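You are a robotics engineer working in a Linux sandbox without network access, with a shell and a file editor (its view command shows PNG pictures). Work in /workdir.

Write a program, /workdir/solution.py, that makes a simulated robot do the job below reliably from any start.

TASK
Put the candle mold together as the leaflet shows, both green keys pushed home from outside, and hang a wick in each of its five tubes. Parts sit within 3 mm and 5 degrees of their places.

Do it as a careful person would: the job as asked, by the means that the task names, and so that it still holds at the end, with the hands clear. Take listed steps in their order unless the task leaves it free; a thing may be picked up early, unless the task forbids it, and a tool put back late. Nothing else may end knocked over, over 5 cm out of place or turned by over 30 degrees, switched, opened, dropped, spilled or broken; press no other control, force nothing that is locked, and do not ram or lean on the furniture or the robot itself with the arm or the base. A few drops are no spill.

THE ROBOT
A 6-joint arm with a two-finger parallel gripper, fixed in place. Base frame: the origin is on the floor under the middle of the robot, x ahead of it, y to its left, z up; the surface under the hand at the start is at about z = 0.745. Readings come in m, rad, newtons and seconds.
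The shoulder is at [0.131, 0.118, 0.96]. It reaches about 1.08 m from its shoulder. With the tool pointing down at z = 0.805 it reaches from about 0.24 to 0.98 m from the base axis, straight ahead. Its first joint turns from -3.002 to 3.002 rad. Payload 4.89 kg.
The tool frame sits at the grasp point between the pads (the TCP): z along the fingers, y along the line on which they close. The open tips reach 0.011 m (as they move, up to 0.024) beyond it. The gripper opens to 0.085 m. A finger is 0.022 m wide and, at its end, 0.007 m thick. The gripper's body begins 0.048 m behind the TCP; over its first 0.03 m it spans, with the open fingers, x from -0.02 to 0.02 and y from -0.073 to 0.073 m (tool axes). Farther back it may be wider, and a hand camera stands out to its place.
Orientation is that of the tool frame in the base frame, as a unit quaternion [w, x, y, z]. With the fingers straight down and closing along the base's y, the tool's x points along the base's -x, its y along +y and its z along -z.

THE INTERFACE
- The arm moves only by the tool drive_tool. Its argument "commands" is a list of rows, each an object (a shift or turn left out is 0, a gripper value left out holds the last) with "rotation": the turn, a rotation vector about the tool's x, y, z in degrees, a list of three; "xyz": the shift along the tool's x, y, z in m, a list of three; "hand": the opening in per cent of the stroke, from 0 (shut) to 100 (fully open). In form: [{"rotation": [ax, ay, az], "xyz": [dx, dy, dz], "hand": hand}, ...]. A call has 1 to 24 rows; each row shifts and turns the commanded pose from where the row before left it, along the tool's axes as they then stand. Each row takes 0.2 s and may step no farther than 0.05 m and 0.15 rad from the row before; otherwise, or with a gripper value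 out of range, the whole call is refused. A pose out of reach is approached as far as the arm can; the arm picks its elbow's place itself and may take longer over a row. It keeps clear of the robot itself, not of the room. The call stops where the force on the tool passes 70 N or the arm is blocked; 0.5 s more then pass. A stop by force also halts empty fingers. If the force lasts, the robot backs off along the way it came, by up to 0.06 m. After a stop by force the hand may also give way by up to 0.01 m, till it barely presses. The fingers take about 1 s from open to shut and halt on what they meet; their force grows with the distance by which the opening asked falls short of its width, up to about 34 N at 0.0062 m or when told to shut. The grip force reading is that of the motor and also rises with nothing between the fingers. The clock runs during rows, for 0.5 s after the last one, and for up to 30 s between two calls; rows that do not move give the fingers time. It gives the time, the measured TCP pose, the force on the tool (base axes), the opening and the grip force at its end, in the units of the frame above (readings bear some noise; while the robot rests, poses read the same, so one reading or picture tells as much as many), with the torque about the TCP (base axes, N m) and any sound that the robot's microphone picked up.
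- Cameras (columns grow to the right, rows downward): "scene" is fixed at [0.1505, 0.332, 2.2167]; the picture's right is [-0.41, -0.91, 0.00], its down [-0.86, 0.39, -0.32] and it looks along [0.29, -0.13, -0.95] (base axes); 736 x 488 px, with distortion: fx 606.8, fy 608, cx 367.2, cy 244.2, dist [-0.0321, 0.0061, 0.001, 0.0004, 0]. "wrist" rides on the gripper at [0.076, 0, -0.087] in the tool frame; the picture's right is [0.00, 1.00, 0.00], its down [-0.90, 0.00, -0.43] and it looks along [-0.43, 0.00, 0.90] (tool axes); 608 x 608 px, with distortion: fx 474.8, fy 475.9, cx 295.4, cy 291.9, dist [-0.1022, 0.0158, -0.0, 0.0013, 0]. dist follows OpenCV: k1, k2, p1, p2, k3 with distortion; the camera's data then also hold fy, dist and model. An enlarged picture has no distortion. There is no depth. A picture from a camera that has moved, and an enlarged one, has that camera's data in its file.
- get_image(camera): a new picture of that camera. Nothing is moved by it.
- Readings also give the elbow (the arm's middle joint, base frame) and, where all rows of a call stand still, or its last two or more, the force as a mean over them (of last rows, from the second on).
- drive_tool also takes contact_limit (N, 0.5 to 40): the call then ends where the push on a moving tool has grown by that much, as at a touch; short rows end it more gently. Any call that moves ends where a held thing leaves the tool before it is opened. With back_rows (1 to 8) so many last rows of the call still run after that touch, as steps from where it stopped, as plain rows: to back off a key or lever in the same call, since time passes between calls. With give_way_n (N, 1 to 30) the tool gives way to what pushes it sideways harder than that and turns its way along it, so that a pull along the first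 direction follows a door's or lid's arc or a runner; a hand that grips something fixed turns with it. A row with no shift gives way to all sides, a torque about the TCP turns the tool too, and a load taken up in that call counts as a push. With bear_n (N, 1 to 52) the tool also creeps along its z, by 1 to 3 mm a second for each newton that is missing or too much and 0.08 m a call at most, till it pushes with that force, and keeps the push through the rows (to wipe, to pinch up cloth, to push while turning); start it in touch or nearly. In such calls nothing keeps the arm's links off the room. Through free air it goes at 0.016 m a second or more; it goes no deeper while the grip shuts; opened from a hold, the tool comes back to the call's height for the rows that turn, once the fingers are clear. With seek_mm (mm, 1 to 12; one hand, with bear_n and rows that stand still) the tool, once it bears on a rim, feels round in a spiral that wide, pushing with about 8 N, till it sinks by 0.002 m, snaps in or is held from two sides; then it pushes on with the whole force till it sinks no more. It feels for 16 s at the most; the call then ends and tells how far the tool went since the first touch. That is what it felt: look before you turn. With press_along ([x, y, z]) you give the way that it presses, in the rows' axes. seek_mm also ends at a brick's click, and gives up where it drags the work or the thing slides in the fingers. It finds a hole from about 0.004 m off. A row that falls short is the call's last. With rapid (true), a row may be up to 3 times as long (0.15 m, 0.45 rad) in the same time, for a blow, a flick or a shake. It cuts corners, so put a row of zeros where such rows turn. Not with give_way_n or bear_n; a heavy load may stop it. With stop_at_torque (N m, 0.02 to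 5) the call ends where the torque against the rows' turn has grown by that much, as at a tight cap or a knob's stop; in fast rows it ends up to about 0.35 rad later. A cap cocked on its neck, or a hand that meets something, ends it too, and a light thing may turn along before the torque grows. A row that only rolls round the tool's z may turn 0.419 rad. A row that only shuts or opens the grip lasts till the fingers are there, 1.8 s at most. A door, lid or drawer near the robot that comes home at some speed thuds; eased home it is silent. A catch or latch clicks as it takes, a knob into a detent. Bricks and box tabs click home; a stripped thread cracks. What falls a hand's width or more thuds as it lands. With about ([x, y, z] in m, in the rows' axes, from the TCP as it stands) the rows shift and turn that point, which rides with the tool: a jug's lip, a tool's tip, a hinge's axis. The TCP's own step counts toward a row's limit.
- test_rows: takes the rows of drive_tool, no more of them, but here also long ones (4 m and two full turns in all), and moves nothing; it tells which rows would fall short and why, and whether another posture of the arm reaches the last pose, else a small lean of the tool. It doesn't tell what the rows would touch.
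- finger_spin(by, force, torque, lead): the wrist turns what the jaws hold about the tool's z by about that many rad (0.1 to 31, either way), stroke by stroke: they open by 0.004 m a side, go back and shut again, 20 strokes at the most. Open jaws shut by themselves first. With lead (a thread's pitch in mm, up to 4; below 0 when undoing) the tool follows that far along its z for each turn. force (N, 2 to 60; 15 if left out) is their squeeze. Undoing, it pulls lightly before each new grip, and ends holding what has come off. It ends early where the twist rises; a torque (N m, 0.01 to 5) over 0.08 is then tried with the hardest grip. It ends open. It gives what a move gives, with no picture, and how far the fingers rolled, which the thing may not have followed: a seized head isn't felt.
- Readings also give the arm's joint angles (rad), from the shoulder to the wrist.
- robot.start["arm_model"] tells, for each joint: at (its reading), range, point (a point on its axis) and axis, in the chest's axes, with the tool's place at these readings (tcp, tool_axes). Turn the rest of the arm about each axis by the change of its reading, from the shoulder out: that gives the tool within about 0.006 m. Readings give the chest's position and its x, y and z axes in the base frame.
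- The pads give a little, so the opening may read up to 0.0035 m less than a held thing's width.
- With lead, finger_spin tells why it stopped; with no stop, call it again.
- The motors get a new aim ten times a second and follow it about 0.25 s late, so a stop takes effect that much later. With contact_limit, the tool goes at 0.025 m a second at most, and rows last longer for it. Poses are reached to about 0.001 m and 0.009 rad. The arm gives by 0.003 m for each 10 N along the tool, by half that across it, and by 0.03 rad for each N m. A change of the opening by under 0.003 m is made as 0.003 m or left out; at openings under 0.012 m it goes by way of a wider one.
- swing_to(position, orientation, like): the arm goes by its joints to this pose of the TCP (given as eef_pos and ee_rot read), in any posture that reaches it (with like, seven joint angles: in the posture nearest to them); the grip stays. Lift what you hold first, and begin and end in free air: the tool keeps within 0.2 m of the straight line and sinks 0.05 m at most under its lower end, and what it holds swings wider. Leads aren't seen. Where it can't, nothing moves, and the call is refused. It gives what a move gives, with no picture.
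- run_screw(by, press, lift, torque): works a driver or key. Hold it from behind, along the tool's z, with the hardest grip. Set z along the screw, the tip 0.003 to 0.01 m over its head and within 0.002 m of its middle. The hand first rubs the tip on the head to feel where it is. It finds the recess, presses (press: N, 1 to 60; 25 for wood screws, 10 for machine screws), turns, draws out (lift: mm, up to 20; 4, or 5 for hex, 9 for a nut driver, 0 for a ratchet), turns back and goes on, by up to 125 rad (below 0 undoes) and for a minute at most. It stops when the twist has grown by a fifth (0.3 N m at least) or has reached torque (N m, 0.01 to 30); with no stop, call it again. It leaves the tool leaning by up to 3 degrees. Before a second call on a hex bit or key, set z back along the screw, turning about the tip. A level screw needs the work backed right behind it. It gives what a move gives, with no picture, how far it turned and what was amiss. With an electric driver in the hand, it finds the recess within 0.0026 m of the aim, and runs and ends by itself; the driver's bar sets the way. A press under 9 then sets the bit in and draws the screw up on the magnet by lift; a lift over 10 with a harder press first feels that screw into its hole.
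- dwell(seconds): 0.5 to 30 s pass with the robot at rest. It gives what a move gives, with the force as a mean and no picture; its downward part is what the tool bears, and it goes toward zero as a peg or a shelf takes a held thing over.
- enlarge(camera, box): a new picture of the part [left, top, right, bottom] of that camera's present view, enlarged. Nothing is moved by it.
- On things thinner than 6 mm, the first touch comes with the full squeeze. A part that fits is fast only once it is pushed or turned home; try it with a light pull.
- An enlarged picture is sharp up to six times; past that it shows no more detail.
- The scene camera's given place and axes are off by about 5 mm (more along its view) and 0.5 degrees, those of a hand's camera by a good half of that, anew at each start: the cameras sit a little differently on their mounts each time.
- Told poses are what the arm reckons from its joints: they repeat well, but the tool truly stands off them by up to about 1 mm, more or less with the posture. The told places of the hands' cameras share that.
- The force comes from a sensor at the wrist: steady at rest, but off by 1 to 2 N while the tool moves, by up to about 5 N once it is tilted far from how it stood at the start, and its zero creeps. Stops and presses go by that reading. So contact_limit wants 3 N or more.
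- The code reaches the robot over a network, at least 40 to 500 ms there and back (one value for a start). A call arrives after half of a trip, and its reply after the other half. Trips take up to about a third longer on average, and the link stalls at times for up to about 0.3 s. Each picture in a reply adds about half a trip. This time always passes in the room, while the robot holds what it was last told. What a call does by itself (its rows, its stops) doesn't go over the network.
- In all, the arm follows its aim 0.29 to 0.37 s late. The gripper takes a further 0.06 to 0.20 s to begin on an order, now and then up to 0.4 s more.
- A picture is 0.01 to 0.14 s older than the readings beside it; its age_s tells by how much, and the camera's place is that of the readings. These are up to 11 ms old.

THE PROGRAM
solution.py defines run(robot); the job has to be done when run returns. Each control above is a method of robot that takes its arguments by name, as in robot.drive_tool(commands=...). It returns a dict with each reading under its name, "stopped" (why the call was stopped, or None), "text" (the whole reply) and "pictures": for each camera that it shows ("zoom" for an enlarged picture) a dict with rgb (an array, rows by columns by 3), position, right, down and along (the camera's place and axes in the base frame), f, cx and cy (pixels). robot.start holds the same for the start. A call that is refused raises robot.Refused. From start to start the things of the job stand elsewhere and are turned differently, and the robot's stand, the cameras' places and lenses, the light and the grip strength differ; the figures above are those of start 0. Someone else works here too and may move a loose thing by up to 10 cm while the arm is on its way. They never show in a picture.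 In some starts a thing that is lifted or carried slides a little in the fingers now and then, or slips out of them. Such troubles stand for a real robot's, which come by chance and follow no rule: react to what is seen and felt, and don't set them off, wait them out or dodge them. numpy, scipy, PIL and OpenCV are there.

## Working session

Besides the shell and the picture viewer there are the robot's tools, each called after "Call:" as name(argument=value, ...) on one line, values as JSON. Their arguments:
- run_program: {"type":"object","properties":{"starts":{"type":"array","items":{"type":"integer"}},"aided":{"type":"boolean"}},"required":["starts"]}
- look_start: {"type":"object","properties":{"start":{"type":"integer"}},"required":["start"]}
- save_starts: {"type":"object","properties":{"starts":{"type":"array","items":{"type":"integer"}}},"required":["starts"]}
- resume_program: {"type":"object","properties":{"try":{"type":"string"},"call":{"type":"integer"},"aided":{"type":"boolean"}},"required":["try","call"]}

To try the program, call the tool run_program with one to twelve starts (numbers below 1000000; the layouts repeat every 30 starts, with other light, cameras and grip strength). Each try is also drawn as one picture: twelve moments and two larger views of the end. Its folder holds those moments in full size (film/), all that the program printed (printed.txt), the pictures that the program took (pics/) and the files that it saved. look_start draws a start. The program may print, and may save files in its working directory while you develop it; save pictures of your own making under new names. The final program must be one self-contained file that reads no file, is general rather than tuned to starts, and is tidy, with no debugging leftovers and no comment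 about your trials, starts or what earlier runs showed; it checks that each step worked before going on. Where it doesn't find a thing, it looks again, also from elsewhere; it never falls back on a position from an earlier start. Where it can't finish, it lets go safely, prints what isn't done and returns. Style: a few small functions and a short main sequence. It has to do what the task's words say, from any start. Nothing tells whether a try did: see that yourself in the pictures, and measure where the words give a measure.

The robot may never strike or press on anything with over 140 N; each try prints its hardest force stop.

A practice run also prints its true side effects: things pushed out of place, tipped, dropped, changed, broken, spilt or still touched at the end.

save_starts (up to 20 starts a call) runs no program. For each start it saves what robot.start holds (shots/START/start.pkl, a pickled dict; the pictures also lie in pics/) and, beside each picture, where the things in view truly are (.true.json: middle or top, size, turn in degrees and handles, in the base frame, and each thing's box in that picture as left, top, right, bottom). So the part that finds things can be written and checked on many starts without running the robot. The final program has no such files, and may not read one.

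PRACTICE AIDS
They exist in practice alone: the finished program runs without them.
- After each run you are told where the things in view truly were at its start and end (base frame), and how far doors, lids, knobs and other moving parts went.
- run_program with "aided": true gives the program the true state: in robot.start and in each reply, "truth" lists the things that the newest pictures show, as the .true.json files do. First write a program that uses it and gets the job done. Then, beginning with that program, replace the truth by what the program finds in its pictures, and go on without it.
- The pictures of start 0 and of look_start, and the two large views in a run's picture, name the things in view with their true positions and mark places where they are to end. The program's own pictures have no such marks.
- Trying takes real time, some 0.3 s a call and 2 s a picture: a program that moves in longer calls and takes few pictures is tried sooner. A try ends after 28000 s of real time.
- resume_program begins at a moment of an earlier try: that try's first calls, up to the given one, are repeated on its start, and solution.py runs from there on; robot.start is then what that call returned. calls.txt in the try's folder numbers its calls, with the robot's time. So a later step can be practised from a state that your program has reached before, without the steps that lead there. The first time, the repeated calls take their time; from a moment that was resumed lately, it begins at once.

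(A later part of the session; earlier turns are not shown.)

View /workdir/v/a.png

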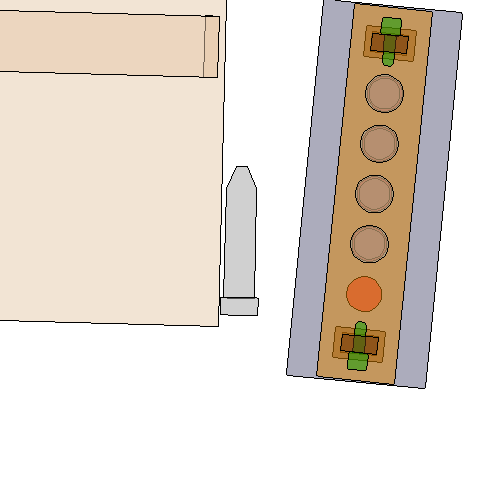

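```bash
cd /workdir; wc -l src/*.py; cat build.sh; cat src/f_plan.py
```

```text
   172 src/a_geo.py
    92 src/b_models.py
   194 src/c_view.py
    57 src/d_find.py
   342 src/d_parts.py
   144 src/e_arm.py
   384 src/f_plan.py
   367 src/g_cell.py
   327 src/h_work.py
    56 src/y_main.py
    35 src/z_debug.py
  2170 total
#!/bin/bash
# build.sh      -> debug build of solution.py;   build.sh final -> without '# DBG' lines and z_debug.py
cd /workdir
if [ "$1" = final ]; then cat src/[a-y]_*.py | grep -v '# DBG$' > solution.py; else cat src/[a-z]_*.py "$@" > solution.py; fi
python3 -c "import ast;ast.parse(open('/workdir/solution.py').read())"; python3 -m pyflakes solution.py 2>/dev/null


# ---------------------------------------------------------------- planning grasps

# Where each kind can be gripped: the closing axis, the x, y and z range (mm) between the pads, and a penalty.
HOLDS = {
    "cup": [(1, (-3, 3), (-12.5, 12.5), (10.5, 16), 0), (1, (-3, 3), (-12.5, 12.5), (2, 16), 0.1)],
    "post": [(0, (-6, 6), (-11, 11), (88, 110), 0.1), (1, (-6, 6), (-13, 13), (88, 110), 0.2),
             *[(axis, (-11, 11), (-18, 18), (z - 11, z + 11), (68 - z) / 100)
               for axis in (0, 1) for z in (68, 54, 40, 24)]],
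    "plate": [(1, (x - 10, x + 10), (-28, 28), (-9, -1), abs(x) / 50) for x in (0, -20, 20)],
    "key": [(1, (-12.4, 0), (-7, 7), (3, 20), 0), (0, (-12.4, 0), (-7, 7), (9, 20), 0.2),
            (2, (-12.4, 0), (-7, 7), (0, 20), 0.2), (0, (-12.4, 22), (-2, 2), (0.5, 6), 1),
            *[(axis, (4, 20), (-4, 4), (0.2, 8.3), 0.7) for axis in (1, 2)]],
    "tube": [(1, (-3, 3), (-13.5, 13.5), (94, 106), 0),
             *[(1, (-3, 3), (-11, 11), (z - 9, z + 9), 0.2) for z in (78, 64, 50, 36, 26)]],
    "wick": [(1, (-10, 10), (-4.5, 4.5), (3, 13), 0), (0, (-15, 15), (-3, 3), (3, 13), 0.3)],
}
SPINS = {"cup": range(0, 360, 15), "tube": range(0, 360, 15), "key": (0,)}
SKEWS = {"key": (0, -15, 15, -30, 30, -42, 42), "post": (0, -12, 12), "wick": (0, -15, 15), "tube": (0, -12, 12)}
SLACK = 12 * MM
RELEASE = 8 * MM
SQUEEZE = 7.5 * MM
CEILING = TABLE + 0.155

Grasp = collections.namedtuple("Grasp", "cost G width centre")
Plan = collections.namedtuple("Plan", "cost thing grasp pinch opening way goals")


def spins(kind):
    """The turns about its z axis that leave a thing of this kind looking the same."""
    return [turn("z", a) for a in SPINS.get(kind, (0, 180))]


@functools.lru_cache(maxsize=None)
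def grasps(kind):
    """Poses of the hand in the frame of a thing of this kind, those with the most pad on it first."""
    found = []
    for axis, *ranges, penalty in HOLDS[kind]:
        low, high = np.array(ranges).T * MM
        centre, size = (low + high) / 2, high - low
        closing, u, v = np.roll(np.eye(3), -axis, axis=0)
        face = np.array([a * u + b * v for a in np.linspace(-0.5, 0.5, 9) for b in np.linspace(-0.5, 0.5, 9)]) * size
        rolls = (0, -6, 6, -9, 9, -12, 12, -15, 15) if kind == "plate" else (0,)
        sides = {"plate": (0,), "key": (0, -3, 3, -5, 5, -7.5, 7.5)}.get(kind, (0, -3, 3, -6, 6))
        for sign, a, roll in itertools.product((1, -1), np.radians(range(0, 360, 15)), rolls):
            along = np.cos(a) * u + np.sin(a) * v
            T = frame(centre, along, np.cross(sign * closing, along))
            x, _, z = (face @ T[:3, :3]).T / MM
            for side, depth in itertools.product(sides, (-2, 0, 1.5, 3, 4.5, 6, 8, 11)):
                covered = (np.abs(x - side) < 11) & (z < depth - size[axis] / MM / 2 * np.radians(abs(roll)))
                past_middle = kind not in ("cup", "tube") or covered.reshape(9, 9)[:, 1:-1].all(1).sum() > 1
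                cost = penalty + 1.5 * (1 - covered.mean()) ** 2 + 0.02 * abs(side) + 0.01 * abs(roll) - 0.002 * depth
                if covered.mean() > 0.28 and past_middle:
                    G = T @ turn("x", roll) @ shift(x=side * MM, z=depth * MM - fingertip(size[axis]))
                    end_on = kind == "post" and abs(unit(apply(G, LENS[:3, 3]) - centre)[2]) > 0.93
                    found.append(Grasp(cost + 0.3 * end_on, G, size[axis] + abs(roll) * 0.1 * MM, centre))
    return sorted(found, key=lambda grasp: grasp.cost)


@functools.lru_cache(maxsize=None)
def fits_round(kind, index):
    """Whether nothing but the pads touches the thing in this one of its grasps."""
    _, G, width, _ = grasps(kind)[index]
    return all(SHAPES[kind].gap_to(hand_at(width + more), G) > gap
               for more, gap in ((2 * MM, 0.3 * MM), (SLACK, 1.5 * MM)))


def slant_cost(hands):
    """How unwelcome the slant of each of the hand's poses is."""
    pitch, roll = np.degrees(np.arccos(-hands[..., 2, 2].clip(-1, 1))), np.abs(hands[..., 2, 1])
    outward = (hands[..., :2, 0] * unit(hands[..., :2, 3])).sum(-1)
    return np.where((pitch < 63) & (roll < 0.7), 0.3 * (pitch / 45) ** 2 + roll + 0.04 * (1 + outward), np.inf)


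def along_way(T, offsets, step=12 * MM):
    """Poses on the way from T through the offsets from it."""
    corners = [T] + [pose(offset) @ T for offset in offsets]
    return [P for A, B in zip(corners, corners[1:]) for P in between(A, B, step)]


class Room:
    """Tells how much space the things on the table leave for the arm, the hand and what it holds.
    Plans are made with caution, so that they still hold when the measures change a little."""

    def __init__(self, things, floor, joints, snags, caution):
        self.floor, self.joints, self.snags, self.caution = floor, joints, snags, caution
        self.least = 0.28 if caution else 0.12
        self.items = [(piece, thing) for thing in things
                      for piece in (thing.shape.pieces if thing.kind.endswith("tray") else [thing.shape])]
        self.balls = np.array([[*apply(thing.T, piece.middle), piece.radius] for piece, thing in self.items])
        low = [apply(thing.T, piece.corners)[:, 2].max() < BOARD + 4 * MM for piece, thing in self.items]
        self.comfort = np.where(low + [True], 3 * MM, [thing.comfort for _, thing in self.items] + [0])
        self.soft = np.array([thing.kind == "cloth" for _, thing in self.items] + [False])

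    def gaps(self, shape, T):
        """The shape's gap to each thing and, last, to the table."""
        gaps = np.full(len(self.comfort), FAR)
        gaps[-1] = apply(T, shape.corners)[:, 2].min() - self.floor
        for i, ball in enumerate(self.balls):
            if np.linalg.norm(ball[:3] - apply(T, shape.middle)) < ball[3] + shape.radius + FAR:
                gaps[i] = shape.gap_to(self.items[i][0], inv(T) @ self.items[i][1].T)
        return gaps

    def rough_crowding(self, hands, width):
        """A quick lower bound of the crowding at each of many poses of the hand, by a few of its points."""
        shape = hand_at(width)
        few = np.vstack([shape.solids[0][:8], shape.solids[4][:8], shape.wire[::14]])
        points = few @ hands[:, :3, :3].swapaxes(1, 2) + hands[:, None, :3, 3]
        gaps = np.full((len(self.comfort), *points.shape[:2]), FAR)
        gaps[-1] = points[..., 2] - self.floor
        for i, (piece, thing) in enumerate(self.items):
            if np.linalg.norm(self.balls[i, :3] - hands[:, :3, 3], axis=1).min() < self.balls[i, 3] + 0.22:
                local = (points - thing.T[:3, 3]) @ thing.T[:3, :3]
                near = (np.abs(local - piece.middle) < piece.half + self.comfort[i]).all(-1)
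                if near.any():
                    gaps[i, near] = piece.distance(local[near])
        share = (gaps.min(2) / self.comfort[:, None]).clip(None, 1)
        return np.where(share.min(0) < self.least, np.inf, ((1 - share) ** 2).sum(0))

    def crowding(self, poses, width):
        """How unwelcome it is that the hand passes through the poses; infinite where it comes too near."""
        share = np.ones(len(self.comfort))
        for T in poses:
            share = np.minimum(share, self.gaps(hand_at(width), T) / self.comfort)
            if share.min() < self.least:
                return np.inf
        return ((1 - share) ** 2).sum()

    def arm_is_clear(self, q):
        if q is None:
            return False
        balls = self.joints.spheres(q)
        gaps = [piece.distance(apply(inv(thing.T), balls)).min() for piece, thing in self.items]
        return min([balls[:, 2].min() - self.floor, *gaps]) > (72 if self.caution else 64) * MM

    def reaches(self, *poses):
        return all(self.arm_is_clear(self.joints.solve(T, 0.09 * self.caution)) for T in poses)

    def lets_out(self, shape, T, way):
        """Whether a thing can go this way without pressing on what it touches now or meeting anything else."""
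        now = self.gaps(shape, T)
        least = np.where(self.soft & (now < 0), -1, np.minimum(now - 1.5 * MM, 0.3 * self.comfort))
        return all((self.gaps(shape, P) > least).all() for P in along_way(T, way))

    def openness(self, point):
        """How far a column that rises from the point stands from everything, summed over some heights."""
        heights = np.array([15, 30, 60, 100]) * MM
        column = point + np.outer(heights, UP)
        gaps = np.min([piece.distance(apply(inv(thing.T), column)) for piece, thing in self.items], axis=0)
        return np.minimum(gaps, heights).sum()

    def sunk(self, shape, T):
        """Whether a thing sits in a hole."""
        return self.gaps(shape, T)[~self.soft].min() < -3.5 * MM

    def snagged(self, hand):
        """Whether grasps with about this pose of the hand have more than one mark against them."""
        return sum(distance < 5 * MM and rotation < 12 for distance, rotation in (gap(hand, T) for T in self.snags)) > 1


def headroom(shape, T):
    """The way up that takes a shape in this pose over all the parts."""
    return max(CEILING + 10 * MM - apply(T, shape.corners)[:, 2].min(), 45 * MM) * UP


def ways_out(room, thing):
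    """Ways to take a thing from its place, as offsets: straight up or, where that is barred, first sideways."""
    lift, hop = headroom(thing.shape, thing.T), 6 * MM * UP
    if thing.kind == "key" and room.sunk(thing.shape, thing.T):
        return [[-0.03 * thing.T[:3, 0], lift - 0.03 * thing.T[:3, 0]]]
    if room.lets_out(thing.shape, thing.T, [lift]):
        return [[lift]]
    ways = ([hop, hop + side, side + lift] for far in (0.025, 0.05, 0.08) for side in ring(far, 0, n=16))
    return list(itertools.islice((way for way in ways if room.lets_out(thing.shape, thing.T, way)), 4))


def hand_leaves(shape, T, hand, width, way):
    """Whether the open hand can go this way without brushing the thing between its fingers."""
    return all(shape.gap_to(hand_at(width), inv(T) @ P) > 1.5 * MM for P in along_way(hand, way, 20 * MM))


def pick_cost(room, thing, hand, width, opening, ways, budget):
    """The cost of taking the thing with the hand in this pose, and the way out: one of the given ways,
    or back along the fingers."""
    cost = max(room.crowding([hand], width), room.crowding([hand], opening))
    if cost < budget and not room.snagged(hand) and room.reaches(hand):
        back = -0.08 * hand[:3, 2]
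        backward = [back, back * (1, 1, 0) + headroom(thing.shape, thing.T)]
        for way in ways + ([] if room.sunk(thing.shape, thing.T) else [backward]):
            total = max(cost, room.crowding(along_way(hand, way), opening)) + 0.15 * (len(way) - 1)
            if (total < budget and room.reaches(pose(way[-1]) @ hand)
                    and hand_leaves(thing.shape, thing.T, hand, opening, way)
                    and (way is not backward or room.lets_out(thing.shape, thing.T, way))):
                return total, way
    return np.inf, None


def place_cost(room, goal, hand, width, budget):
    """The cost of setting a thing down at the goal with the hand in this pose, and of leaving it there."""
    cost = max(room.crowding([hand], width), room.crowding([hand], width + RELEASE))
    lift = headroom(SHAPES[goal.kind], goal.T)
    if (cost < budget and room.reaches(hand, pose(goal.entry + lift) @ hand)
            and hand_leaves(SHAPES[goal.kind], goal.T, hand, width + RELEASE, [lift])):
        return max(cost, room.crowding(along_way(hand, [lift], 20 * MM), width + RELEASE))
    return np.inf


def cheapest(bounds, judge, budget, gain=0.04):
    """Nearly the least (cost, result) that judge(i, budget) gives, asked only where the lower bound
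    leaves hope of the gain."""
    best = np.inf, None
    for i in np.argsort(bounds, kind="stable"):
        if bounds[i] >= min(budget, best[0] - gain):
            break
        cost, result = judge(i, min(budget, best[0]))
        if cost < min(budget, best[0]):
            best = cost, result
        gain += 0.003 * np.isfinite(best[0])
    return best


def cost_bounds(room, hands, costs, width):
    """The costs of the hand's poses, with a lower bound of their crowding added."""
    costs, possible = costs.copy(), np.isfinite(costs)
    if possible.any():
        costs[possible] += room.rough_crowding(hands[possible], width)
    return costs


def best_goal(room, goals, G, width, budget):
    """The cost and the choice of the best goal for a thing that is held with the hand at G in its frame."""
    hands = np.array([goal.T for goal in goals]) @ G
    costs = slant_cost(hands) + [goal.cost for goal in goals]

    def judge(i, budget):
        return costs[i] + place_cost(room, goals[i], hands[i], width, budget - costs[i]), goals[i]

    return cheapest(cost_bounds(room, hands, np.where(costs < budget, costs, np.inf), width + RELEASE), judge, budget)


def pinches(thing, skews):
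    """The hand's poses for each of the thing's grasps: every spin of it, turned by every skew (degrees)
    about the vertical. The closing fingers straighten a thing that they meet askew."""
    options = grasps(thing.kind)
    spun = thing.T @ np.array(spins(thing.kind))
    hands = spun @ np.array([grasp.G for grasp in options])[:, None]
    pivots = np.tile(np.eye(4), (*hands.shape[:2], 1, 1))
    pivots[..., 3] = np.einsum("jab,ib->ija", spun, np.array([[*grasp.centre, 1] for grasp in options]))
    return np.hstack([pivots @ turn("z", skew) @ (2 * np.eye(4) - pivots) @ hands for skew in skews])


def least_opening(thing, hand, width):
    """The narrowest opening with which the fingers safely pass the thing."""
    openings = (opening for opening in width + np.arange(6, 28, 3) * MM
                if thing.shape.gap_to(hand_at(opening), inv(thing.T) @ hand) > 2.2 * MM)
    return next(openings, width + SLACK)


def plan_move(room, thing, goals, budget, tight=False, gain=0.04):
    """The cheapest way to bring the thing to one of the goals with one grasp, or None.
    In a tight spot the fingers open less and may meet the thing askew."""
    options, ways = grasps(thing.kind), ways_out(room, thing)
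    skews = SKEWS.get(thing.kind, (0,)) if tight and thing.looks != "mouth" else (0,)
    picks = pinches(thing, skews)
    at_pick = slant_cost(picks) + 0.01 * np.repeat(np.abs(skews), len(spins(thing.kind)))
    holds = np.array([grasp.G for grasp in options])
    at_place = np.min([slant_cost(goal.T @ holds) + goal.cost for goal in goals], axis=0)

    def judge(i, budget):
        grasp = options[i]
        budget -= grasp.cost
        bounds = cost_bounds(room, picks[i], at_pick[i], grasp.width + SLACK / (2 if tight else 1))
        if bounds.min() + at_place[i] > budget:
            return np.inf, None

        def judge_pick(j, budget):
            opening = least_opening(thing, picks[i, j], grasp.width) if tight else grasp.width + SLACK
            cost, way = pick_cost(room, thing, picks[i, j], grasp.width, opening, ways, budget - at_pick[i, j])
            return at_pick[i, j] + cost, (grasp, inv(thing.T) @ picks[i, j], opening, way)

        pick, choice = cheapest(bounds, judge_pick, budget - at_place[i])
        if choice is None or not fits_round(thing.kind, i):
            return np.inf, None
        return grasp.cost + pick + best_goal(room, goals, grasp.G, grasp.width, budget - pick)[0], choice

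    cost, choice = cheapest([grasp.cost for grasp in options] + at_pick.min(1) + at_place, judge, budget, gain)
    return Plan(cost, thing, *choice, goals) if cost < budget else None


def behind(thing, hand, ahead, depth):
    """The hand's pose, turned as given, with the shut fingertips ready to push the thing ahead:
    behind it, and by the depth lower than its top."""
    wire, fingers = apply(thing.T, thing.shape.wire), apply(hand, hand_at(0).wire)
    level, heights = wire[:, 2].max() - depth, fingers[:, 2] - fingers[:, 2].min()
    wire = wire[wire[:, 2] > level]
    offset = np.array([*(wire.mean(0) - fingers[heights < MM].mean(0))[:2], level - fingers[:, 2].min()])
    overlap = ((fingers[heights < depth] + offset) @ ahead).max() - (wire @ ahead).min()
    return pose(offset - (overlap + 2.5 * MM) * ahead) @ hand


def push_cost(room, thing, hand, move, budget):
    """The cost of pushing the thing by the move from this pose of the hand, and the hand's way there."""
    lift, back = headroom(thing.shape, thing.T), -0.08 * hand[:3, 2]
    end = pose(move) @ hand
    if thing.shape.gap_to(hand_at(0), inv(thing.T) @ hand) > 0:
        for way in ([lift], [back, back * (1, 1, 0) + lift]):
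            cost = room.crowding([hand, *along_way(hand, [move]), *along_way(hand, way), *along_way(end, way)], 0)
            if (cost < budget and hand_leaves(thing.shape, thing.T, hand, 0, way)
                    and room.reaches(hand, end, pose(way[-1]) @ hand, pose(way[-1]) @ end)):
                return cost, way
    return np.inf, None


def plan_push(room, thing):
    """The hand's pose, its way there and a move, for pushing the thing into the open; None if there is no room."""
    turns = [tool_down(bearing, pitch) @ turn("z", spin) for bearing, pitch, spin
             in itertools.product(range(0, 360, 15), range(0, 61, 15), range(0, 360, 90))]
    corners = apply(thing.T, thing.shape.corners)
    depths = [depth for depth in np.ptp(corners[:, 2]) - np.array([3.5, 14.5]) * MM if depth > 3 * MM] + [2.2 * MM]
    length = thing.shape.half * (thing.shape.half == thing.shape.half.max())
    places = apply(thing.T, thing.shape.middle + np.outer((-0.8, 0, 0.8), length))

    def openness(move):
        return sum(room.openness(place + move) for place in places)

    moves = [move for far in (0.025, 0.05, 0.08) for move in ring(far, 0, n=24)
             if openness(move) > openness(0) and room.lets_out(thing.shape, thing.T, [move])]
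    for move in sorted(moves, key=openness, reverse=True)[:24]:
        central = np.array([behind(thing, hand, unit(move), depth) for depth in depths for hand in turns])
        hands = np.vstack([pose(aside * MM * np.cross(UP, unit(move))) @ central for aside in (0, -4, 4)])
        costs = slant_cost(hands) + np.add.outer((0, 0.3, 0.3), np.repeat(2 * MM / np.array(depths), len(turns))).ravel()

        def judge(i, budget):
            cost, way = push_cost(room, thing, hands[i], move, budget - costs[i])
            return costs[i] + cost, (hands[i], way, move)

        _, choice = cheapest(cost_bounds(room, pose(move) @ hands, cost_bounds(room, hands, costs, 0), 0), judge, 4)
        if choice:
            return choice
    return None


# ---------------------------------------------------------------- where the parts belong

# The places of the parts in the base's frame, in the leaflet's order.
SLOTS = {
    "cup": [shift(x * MM, 0, -8 * MM) for x in PITCH],
    "post": [shift(x * MM) for x in ENDS],
    "plate": [shift(z=90 * MM)],
    "key": [turn("z", a) @ shift(-114 * MM, 0, 90 * MM) for a in (0, 180)],
    "tube": [shift(x * MM, 0, -4 * MM) for x in PITCH],
    "wick": [shift(x * MM, 0, 102 * MM) @ turn("z", 90) for x in PITCH],
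}
# How far (mm) each kind goes down into its place, and from how high over its seat it may be let go.
DEPTH = {"cup": 8, "post": 12, "plate": 33, "key": 0, "tube": 94, "wick": 85}
DROPS = {"cup": (0, 2), "tube": (0, 4, 8)}
# The ways in which each kind may be laid on the table, as turns of the upright thing.
LYING = {"cup": [("y", 90), ("y", -90), ("y", 180)], "post": [("y", 90), ("y", -90), ("x", 90), ("x", -90)],
         "plate": [("x", 0)], "key": [("x", 90), ("x", -90), ("y", -90)], "tube": [("y", 88.5), ("y", -88.5)],
         "wick": [("x", 92), ("x", -92)]}


class Goal:
    """A place for a thing: its seat in the frame of an anchor (or of the robot), how deep it goes in
    and from how high it is let go. A key also slides in from outside."""

    def __init__(self, kind, anchor, seat, cost=0.0, depth=0.0, drop=0.0, slot=None):
        self.kind, self.anchor, self.seat, self.slot = kind, anchor, seat, slot
        self.cost, self.depth, self.drop = cost + 0.06 * drop, depth * MM, drop * MM
        self.slides = kind == "key" and slot is not None

    @property
    def T(self):
        return shift(z=self.drop) @ (self.anchor.T @ self.seat if self.anchor else self.seat)

    @property
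    def entry(self):
        return -27 * MM * self.slides * self.T[:3, 0]


def slot_goals(kind, base, slot):
    return [Goal(kind, base, SLOTS[kind][slot] @ spin, 0, DEPTH[kind], drop, slot)
            for spin, drop in itertools.product(spins(kind), DROPS.get(kind, (0,)))]
```

```bash
cd /workdir; cat src/g_cell.py
```

```text
# ---------------------------------------------------------------- the table and what is on it

SEARCH_ORDER = ("plate", "mouth", "post", "cup", "key", "tube", "wick")
SUPPLIES = {"tube tray": {"tube": 5, "cup": 5, "post": 1, "key": 1},
            "wick tray": {"plate": 1, "wick": 5, "post": 1, "key": 1}}


def likeness(view, kind, T, others):
    """How well the view agrees with a thing of this kind in this pose; over 1 is a sure match."""
    if kind == "cup" and cup_end_fits(view, T, others) < 0:
        return 0.0
    return support([view], SHAPES[kind], T, others=others) + 0.5 * colour_share([view], kind, T, others)


def fit_held(view, kind, shape, hand, taken, last, tip):
    """The score and the pose, in the hand's frame, of a thing that may have slid from where it was taken or last seen.
    One picture tells little about its distance, so a small change of that is not believed."""
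    pads = shift(z=tip - 5 * MM)
    ray = unit(pads[:3, 3] - LENS[:3, 3])

    def weighed(T):
        match = match_edges(view, shape, T, 1.5 * MM)
        weight = 0.15 + match[1][:, 1] ** 2
        return weight @ ((np.abs(edge_errors(view, T, match)) < 0.55 * MM) * (match[3] / 4).clip(0, 1)), weight.sum()

    def attempt(before, x, z, pitch, roll, reaches):
        start = hand @ shift(x * MM, 0, z * MM) @ pads @ turn("y", pitch) @ turn("x", roll) @ inv(pads) @ before
        free = FREE if kind == "plate" or roll else (0, 1, 2, 4)
        T = refine([view], shape, start, reaches, free, axes=hand[:3, :3], damping=(2, 0.1, 0.7, 0.1, 1, 0.1))
        hits, count = weighed(T)
        score = hits / (max(count, usual) + 2) + (0.15 if kind == "tube" else 0.5) * colour_share([view], kind, T)
        T = inv(hand) @ T
        slide = (T @ inv(before) @ pads - pads)[:3, 3]
        merit = score - 15 * np.linalg.norm(slide) - 0.013 * gap(T, taken)[1]
        return merit, score, pose(-np.clip(slide @ ray, -1.5 * MM, 1.5 * MM) * ray) @ T

    usual = weighed(hand @ taken)[1]
    starts = [taken] if gap(taken, last)[0] < 2 * MM else [taken, last]
    fits = [attempt(start, 0, z, 0, 0, (1.5, 1, 0.7, 0.5)) for start in starts for z in (0, -2, 2, 4)]
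    if max(merit for merit, _, _ in fits) < (0.77 if kind == "tube" else 1.2):
        slides = [*itertools.product((0, -3, 3, -7, 7), (0, 4, 8), (0, -5, 5, -11, 11, -20, 20), (0,)),
                  *itertools.product((0,), (0, 4), (0, -5, 5), (-4, 4, -8, 8) if kind == "tube" else ())]
        fits += [attempt(taken, *slide, (3, 2, 1, 0.7, 0.5)) for slide in slides]
    return max(fits, key=lambda entry: entry[0])[1:]


class Cell:
    """The arm, the things on the table and the thing in the hand, whose pose is kept in the hand's frame."""

    def __init__(self, robot):
        self.arm = Arm(robot)
        self.things, self.held, self.base = [], None, None
        self.floor, self.width, self.taken = TABLE, 0.0, np.eye(4)
        self.clues, self.snags, self.way_back = [], [], []

    def every(self, kind):
        return [thing for thing in self.things if thing.kind == kind]

    @property
    def trays(self):
        return [thing for thing in self.things if thing.kind in SUPPLIES]

    def missing(self, kind):
        return len(SLOTS[kind]) - len(self.every(kind)) - (self.held is not None and self.held.kind == kind)

    def open_slots(self, kind):
        return [i for i in range(len(SLOTS[kind])) if all(thing.slot != i for thing in self.every(kind))]

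    def room(self, *without, caution=True):
        things = [thing for thing in self.things if thing not in without]
        return Room(things, self.floor, self.arm.joints, self.snags, caution)

    def others(self, thing):
        return bodies(other for other in self.things if other is not thing)

    def forget(self, thing):
        """Drops a thing that is not where it should be, and keeps its last place as a clue."""
        self.things.remove(thing)
        self.clues.insert(0, thing.middle)

    # ------------------------------------------------ getting about

    def load(self, hand):
        """The shapes that move with the hand, placed for this pose of it."""
        return [(hand_at(self.arm.width), hand)] + ([(self.held.shape, hand @ self.held.T)] if self.held else [])

    def headway(self, hand):
        """How far the hand and what it holds are above all the parts."""
        return min(apply(T, shape.corners)[:, 2].min() for shape, T in self.load(hand)) - CEILING

    def is_free(self, room, hand):
        return (self.headway(hand) > -5 * MM and room.reaches(hand)
                and all(room.gaps(shape, T).min() > 12 * MM for shape, T in self.load(hand)))

    def rise(self):
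        """Goes back the way it came, then up over all the parts."""
        while self.way_back:
            self.arm.go(self.way_back.pop(), step=10 * MM)
        if self.headway(self.arm.aim) < -3 * MM:
            self.arm.go(shift(z=-self.headway(self.arm.aim)) @ self.arm.aim, step=15 * MM)

    def route(self, goal):
        """A way over everything to the pose, along which all joints turn evenly, or None."""
        room, joints = self.room(caution=False), self.arm.joints
        end = joints.solve(goal)
        if end is None:
            return None
        count = int(np.abs(end - self.arm.q).max() / 0.12) + 2
        level = [joints.forward(q)[0] for q in np.linspace(self.arm.q, end, count + 1)[1:-1]]
        for lift in (0, 0.04, 0.08, 0.14):
            path = [shift(z=max(lift, -self.headway(T))) @ T for T in level]
            if all(self.is_free(room, T) for T in path):
                return path + [goal]
        return None

    def travel(self, goal):
        self.rise()
        path = self.route(goal)
        if path is None:
            self.arm.go(*self.route(viewpoint(0.8 * self.arm.hand[:3, 3] * (1, 1, 0) + TABLE * UP,
                                              heading(self.arm.hand[:3, 3]), 15, 0.5)) or [self.arm.hand])
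            path = self.route(goal)
        if path is None:
            raise Trouble("there is no free way for the hand")
        self.arm.go(*path)

    def look(self):
        """A new view; what the hand holds is measured in it."""
        self.feel()
        view = self.arm.look()
        if self.held and not self.track_held(view):
            raise Trouble(f"the {self.held.kind} has slid in the fingers")
        return view

    def feel(self):
        """Checks that the fingers have not closed on nothing."""
        if self.held and self.arm.width < max(self.width - SQUEEZE, 0) + MM:
            kind, self.held = self.held.kind, None
            self.clues.insert(0, self.arm.hand[:3, 3])
            raise Trouble(f"the {kind} is no longer in the fingers")

    def observe(self, target, swing, slant, distance):
        """A view of the target from about the given side (degrees off the robot's), in a list; empty if there is none."""
        room = self.room()
        for more_swing, more_slant in itertools.product((0, -20, 20, -45, 45), (0, 7, 14, 22, -10, -25)):
            hand = viewpoint(target, heading(target) + swing + more_swing, slant + more_slant, distance)
            if self.is_free(room, hand):
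                self.travel(hand)
                return [self.look()]
        return []

    # ------------------------------------------------ finding things

    def locate(self, kind, centre, backing=()):
        """The pose of the base or of a tray, looked for from more and more places round the centre."""
        for swing, distance in itertools.product((0, -22, 22, -44, 44), (0.55, 0.45)):
            target = apply(turn("z", swing), centre)
            for view in self.observe(target, 0, 15, distance):
                score, T = find_flat([view, *backing], kind, target, 0.33)
                apart = all(np.linalg.norm(thing.middle - apply(T, SHAPES[kind].middle)) > 0.15
                            for thing in self.things if thing.kind in {"base", *SUPPLIES} - {kind})
                log("locate", kind, swing, "%.2f" % score, apart)  # DBG
                if score > (0.5 if self.base else 0.7) and apart:
                    return T, view
        raise Trouble(f"the {kind} is nowhere to be seen")

    def find_base(self):
        """Finds the base, and from views all round it learns how the wrist camera sits."""
        start = apply(turn("z", heading(self.arm.hand[:3, 3])), (0.6, 0, TABLE))
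        T, overview = self.locate("base", start)
        self.arm.wood = overview.wood
        side = 0.08 * unit(np.cross(UP, T[:3, 3]))
        views = [view for aside, swing, slant in ((1, 0, 10), (-1, 0, 10), (0, -85, 10), (0, 0, 42), (0, 85, 10), (0, 160, 5))
                 for view in self.observe(T[:3, 3] + aside * side, swing, slant, 0.34)]
        self.arm.mount, T = calibrate(views, SHAPES["base"], T)
        log("mount", self.arm.mount[:3, 3] / MM, "base", T[:3, 3] / MM, "support %.2f" % support(views, SHAPES["base"], T))  # DBG
        self.base, self.floor = Thing("base", T), T[2, 3] - 18 * MM
        self.things.append(self.base)

    def views_round(self, centre, swing=0.0, distance=0.45):
        ahead = unit(centre * (1, 1, 0))
        return [view for far, more, slant in ((0.06, 0, 8), (0, -40, 38), (0, 40, 38), (-0.08, 0, 15))
                for view in self.observe(centre + far * ahead, swing + more, slant, distance)]

    def scan(self, views, centre, radius, wanted):
        """Adds up to the wanted numbers of things, found round the centre."""
        for looks in SEARCH_ORDER:
            kind = "tube" if looks == "mouth" else looks
            count = min(wanted.get(kind, 0), self.missing(kind))
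            for thing in detect(views, looks, centre, radius, self.things, count) if count else ():
                wanted = {**wanted, kind: wanted[kind] - 1}
                self.things.append(thing)
                self.ground(thing)
                self.claim(thing)
                log("  found", describe(thing))  # DBG

    def survey(self):
        self.find_base()
        middle = self.observe(self.base.T[:3, 3], 0, 15, 0.55)
        views, zones = list(middle), []
        for kind, swing in (("tube tray", 26), ("wick tray", -26)):
            T, overview = self.locate(kind, apply(turn("z", swing), self.base.T[:3, 3]), middle)
            centre = apply(T, (-0.14, 0, 0.02))
            near = self.views_round(centre)
            T = refine(near, SHAPES[kind], T, (6, 4, 2, 1), FLAT)
            self.things.append(Thing(kind, shift(z=self.floor + 12 * MM - T[2, 3]) @ T))
            views += [overview, *near]
            zones.append((near, centre, 0.27, SUPPLIES[kind]))
        self.things += find_leaflet(views, self.every("tube tray")[0].T, self.things)
        self.things += find_cloth(views, zones[1][1], 0.45)
        for zone in zones:
            self.scan(*zone)
        self.search(SLOTS)

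    def search(self, kinds):
        """Looks for missing things, first where they were last, then all over the table, till the kinds are complete."""
        trays = [apply(tray.T, (-0.14, 0, 0.02)) for tray in self.trays]
        around = [apply(turn("z", heading(self.base.middle) + swing), (far, 0, TABLE))
                  for far, swing in itertools.product((0.45, 0.8), (0, 30, -30))]
        for centre in [*self.clues[:2], *trays, self.base.middle, *around]:
            if not any(self.missing(kind) for kind in kinds):
                break
            centre = np.array([*centre[:2], BOARD])
            log("search", centre, {kind: self.missing(kind) for kind in SLOTS if self.missing(kind)})  # DBG
            views = self.views_round(centre, RANDOM.uniform(-20, 20), RANDOM.uniform(0.36, 0.45))
            self.correct_trays(views, centre)
            for view in views:
                self.weed(view, centre, 0.25)
            self.scan(views, centre, 0.22, {kind: 5 for kind in SLOTS})
        self.clues = []

    # ------------------------------------------------ keeping track

    def ground(self, thing):
        """Sets a low thing exactly onto the table or the tray under it, if it is all but there."""
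        foot = np.array([[*thing.middle[:2], self.floor + 6 * MM]])
        on_tray = any(tray.shape.distance(apply(inv(tray.T), foot)) < 0 for tray in self.trays)
        height = apply(thing.T, thing.shape.corners)[:, 2].min() - self.floor - 12 * MM * on_tray
        if abs(height) < (5 if thing.kind == "cup" else 3) * MM and (thing.kind in ("cup", "key") or not thing.upright):
            thing.T = shift(z=-height) @ thing.T

    def claim(self, thing):
        """Notes it if a part sits in one of the mold's open slots."""
        for slot in self.open_slots(thing.kind):
            seat = self.base.T @ SLOTS[thing.kind][slot]
            offset = (inv(seat) @ thing.T)[:3, 3]
            proud = np.clip(-offset[0], 0, 19 * MM) if thing.kind == "key" else 0
            distance = np.linalg.norm(offset + (proud, 0, 0))
            tilt = min(gap(thing.T @ spin, seat)[1] for spin in spins(thing.kind))
            if thing.kind in ("cup", "tube"):
                tilt = angle(thing.T[:3, 2], UP)
            if thing.kind == "key" and distance < 4 * MM and tilt < 9:
                thing.slot, thing.T, thing.proud = slot, seat, proud
            elif distance < (2.6 if thing.kind in ("cup", "wick") else 4.5) * MM and tilt < 4.5:
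                thing.slot, thing.T = slot, seat

    def track(self, thing, view):
        """Refines where on its level the thing stands; returns False if the view shows that it is not there."""
        others, kind = self.others(thing), thing.looks
        if view.sees(apply(thing.T, coloured_points(kind)), others).mean() < 0.3:
            return True
        free = (0, 1) if thing.kind in ("cup", "tube") and thing.upright else FLAT
        T = refine([view], SHAPES[kind], thing.T, (3, 2, 1, 1), free, others)
        score = likeness(view, kind, T, others)
        log("  track", thing.kind, (T[:3, 3] - thing.T[:3, 3]) / MM, "%.1f deg, score %.2f" % (gap(T, thing.T)[1], score), level=1)  # DBG
        if score > 0.7:
            thing.T = T
        return score > 0.7

    def weed(self, view, centre, radius):
        """Forgets the loose things round the centre that the view shows to be gone, and returns them."""
        gone = []
        for thing in [thing for thing in self.things if thing.loose and np.linalg.norm(thing.middle - centre) < radius]:
            others, kind = self.others(thing), thing.looks
            shown = view.sees(apply(thing.T, coloured_points(kind)), others).mean()
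            grazing = kind == "mouth" and angle(view.eye - apply(thing.T, 0.106 * UP), UP) > 50
            if shown > 0.6 and not grazing and colour_share([view], kind, thing.T, others) < 0.2:
                T = refine([view], SHAPES[kind], thing.T, (3, 2, 1), FLAT, others)
                log("  doubt", thing.kind, "%.2f" % likeness(view, kind, T, others))  # DBG
                if likeness(view, kind, T, others) < 0.55:
                    self.forget(thing)
                    gone.append(thing)
        return gone

    def confirm(self, thing):
        """Looks whether the thing is in its place, and returns the view."""
        view = self.look()
        if not self.track(thing, view):
            self.forget(thing)
            raise Trouble(f"a {thing.kind} is not where it was")
        return view

    def check(self, thing):
        """Looks whether the thing and its neighbours are still in their places."""
        for other in self.weed(self.confirm(thing), thing.middle, 0.15):
            raise Trouble(f"a {other.kind} has moved")

    def shift_anchor(self, anchor, T):
        """Notes a new pose of a tray, or of the base with all that is built on it."""
        anchor.T = T
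        for thing in self.things:
            if thing.slot is not None:
                thing.T = self.base.T @ SLOTS[thing.kind][thing.slot]

    def track_anchor(self, anchor, view):
        """Refines where a tray or the base stands; returns False if it is not there."""
        others = [(shape.grown(3 * MM), T) for shape, T in self.others(anchor)]
        shown = len(visible_edges(view, anchor.shape, anchor.T, others))
        for reaches, free in (((1.5, 1, 0.7), FLAT if shown > 180 else (0, 1)), ((5, 3, 2, 1, 0.7), FLAT)):
            T = refine([view], anchor.shape, anchor.T, reaches, free, others, damping=2)
            log("  anchor", anchor.kind, (T[:3, 3] - anchor.T[:3, 3]) / MM, "%.2f deg" % gap(T, anchor.T)[1], shown, "%.2f" % support([view], anchor.shape, T, 0.8, others), level=1)  # DBG
            if shown > 50 and support([view], anchor.shape, T, 0.8, others) > 0.45:
                self.shift_anchor(anchor, T)
                return True
        return shown <= 50

    def correct_trays(self, views, centre):
        """Notes it if the views show that a tray near the centre has been pushed."""
        for tray in self.trays:
            if np.linalg.norm(tray.middle - centre) < 0.3:
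                others = self.others(tray)
                T = refine(views, tray.shape, tray.T, (12, 8, 5, 3, 2, 1), FLAT, others)
                before, after = (support(views, tray.shape, P, 0.8, others) for P in (tray.T, T))
                log("  correct", tray.kind, (T[:3, 3] - tray.T[:3, 3]) / MM, "%.2f deg" % gap(T, tray.T)[1], "%.2f -> %.2f" % (before, after), level=1)  # DBG
                if after > max(before + 0.1, 0.4):
                    tray.T = T

    def find_again(self, anchor):
        T, view = self.locate(anchor.kind, anchor.middle)
        if anchor is self.base:
            T = min(T, T @ turn("z", 180), key=lambda T: gap(T, anchor.T)[1])
        self.shift_anchor(anchor, shift(z=anchor.T[2, 3] - T[2, 3]) @ T)
        self.track_anchor(anchor, view)

    def track_held(self, view):
        """Measures how the thing sits in the fingers; returns False if that cannot be made out."""
        thing, hand = self.held, self.arm.hand
        shape = cup(min(1.0, self.arm.width / (24.2 * MM))) if thing.kind == "cup" else thing.shape
        score, T = fit_held(view, thing.kind, shape, hand, self.taken, thing.T, fingertip(self.arm.width))
        log("  held", thing.kind, (apply(T, thing.shape.middle) - apply(self.taken, thing.shape.middle)) / MM, Rotation.from_matrix(T[:3, :3] @ self.taken[:3, :3].T).as_rotvec(True), "score %.2f" % score, level=1)  # DBG
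        seen = score > (0.5 if thing.kind == "tube" else 0.7)
        if seen:
            thing.T = T
        view.blinds.append((shape.grown(1.5 * MM), hand @ thing.T))
        return seen

    def inspect(self):
        """Looks at the mold from both sides, and forgets the parts that are not in their places."""
        across = (heading(self.base.T[:3, 1]) - heading(self.base.middle) + 90) % 180 - 90
        views = [view for swing, slant in ((across, 32), (across + 60 * np.sign(-across), 12))
                 for view in self.observe(self.base.middle + 0.06 * UP, swing, slant, 0.33)]
        if not all([self.track_anchor(self.base, view) for view in views]):
            self.find_again(self.base)
        for thing in [thing for thing in self.things if thing.slot is not None]:
            others, kind = self.others(thing), thing.looks
            showing = [view for view in views if view.sees(apply(thing.T, coloured_points(kind)), others).mean() > 0.3]
            if not showing or thing.kind == "post" and not self.open_slots("plate"):
                continue
            T = refine(showing, SHAPES[kind], thing.T, (3, 2, 1) if kind == "key" else (1.5, 1), (0, 1), others)
            proud = -(inv(thing.T) @ T)[0, 3]
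            log("  inspect", thing.kind, thing.slot, "%.2f" % max(likeness(view, kind, T, others) for view in showing), (inv(thing.T) @ T)[:2, 3] / MM, level=1)  # DBG
            if max(likeness(view, kind, T, others) for view in showing) < 0.5:
                self.forget(thing)
            elif kind == "key" and proud > 1.8 * MM and thing.pushes < 3:
                thing.proud = proud
```

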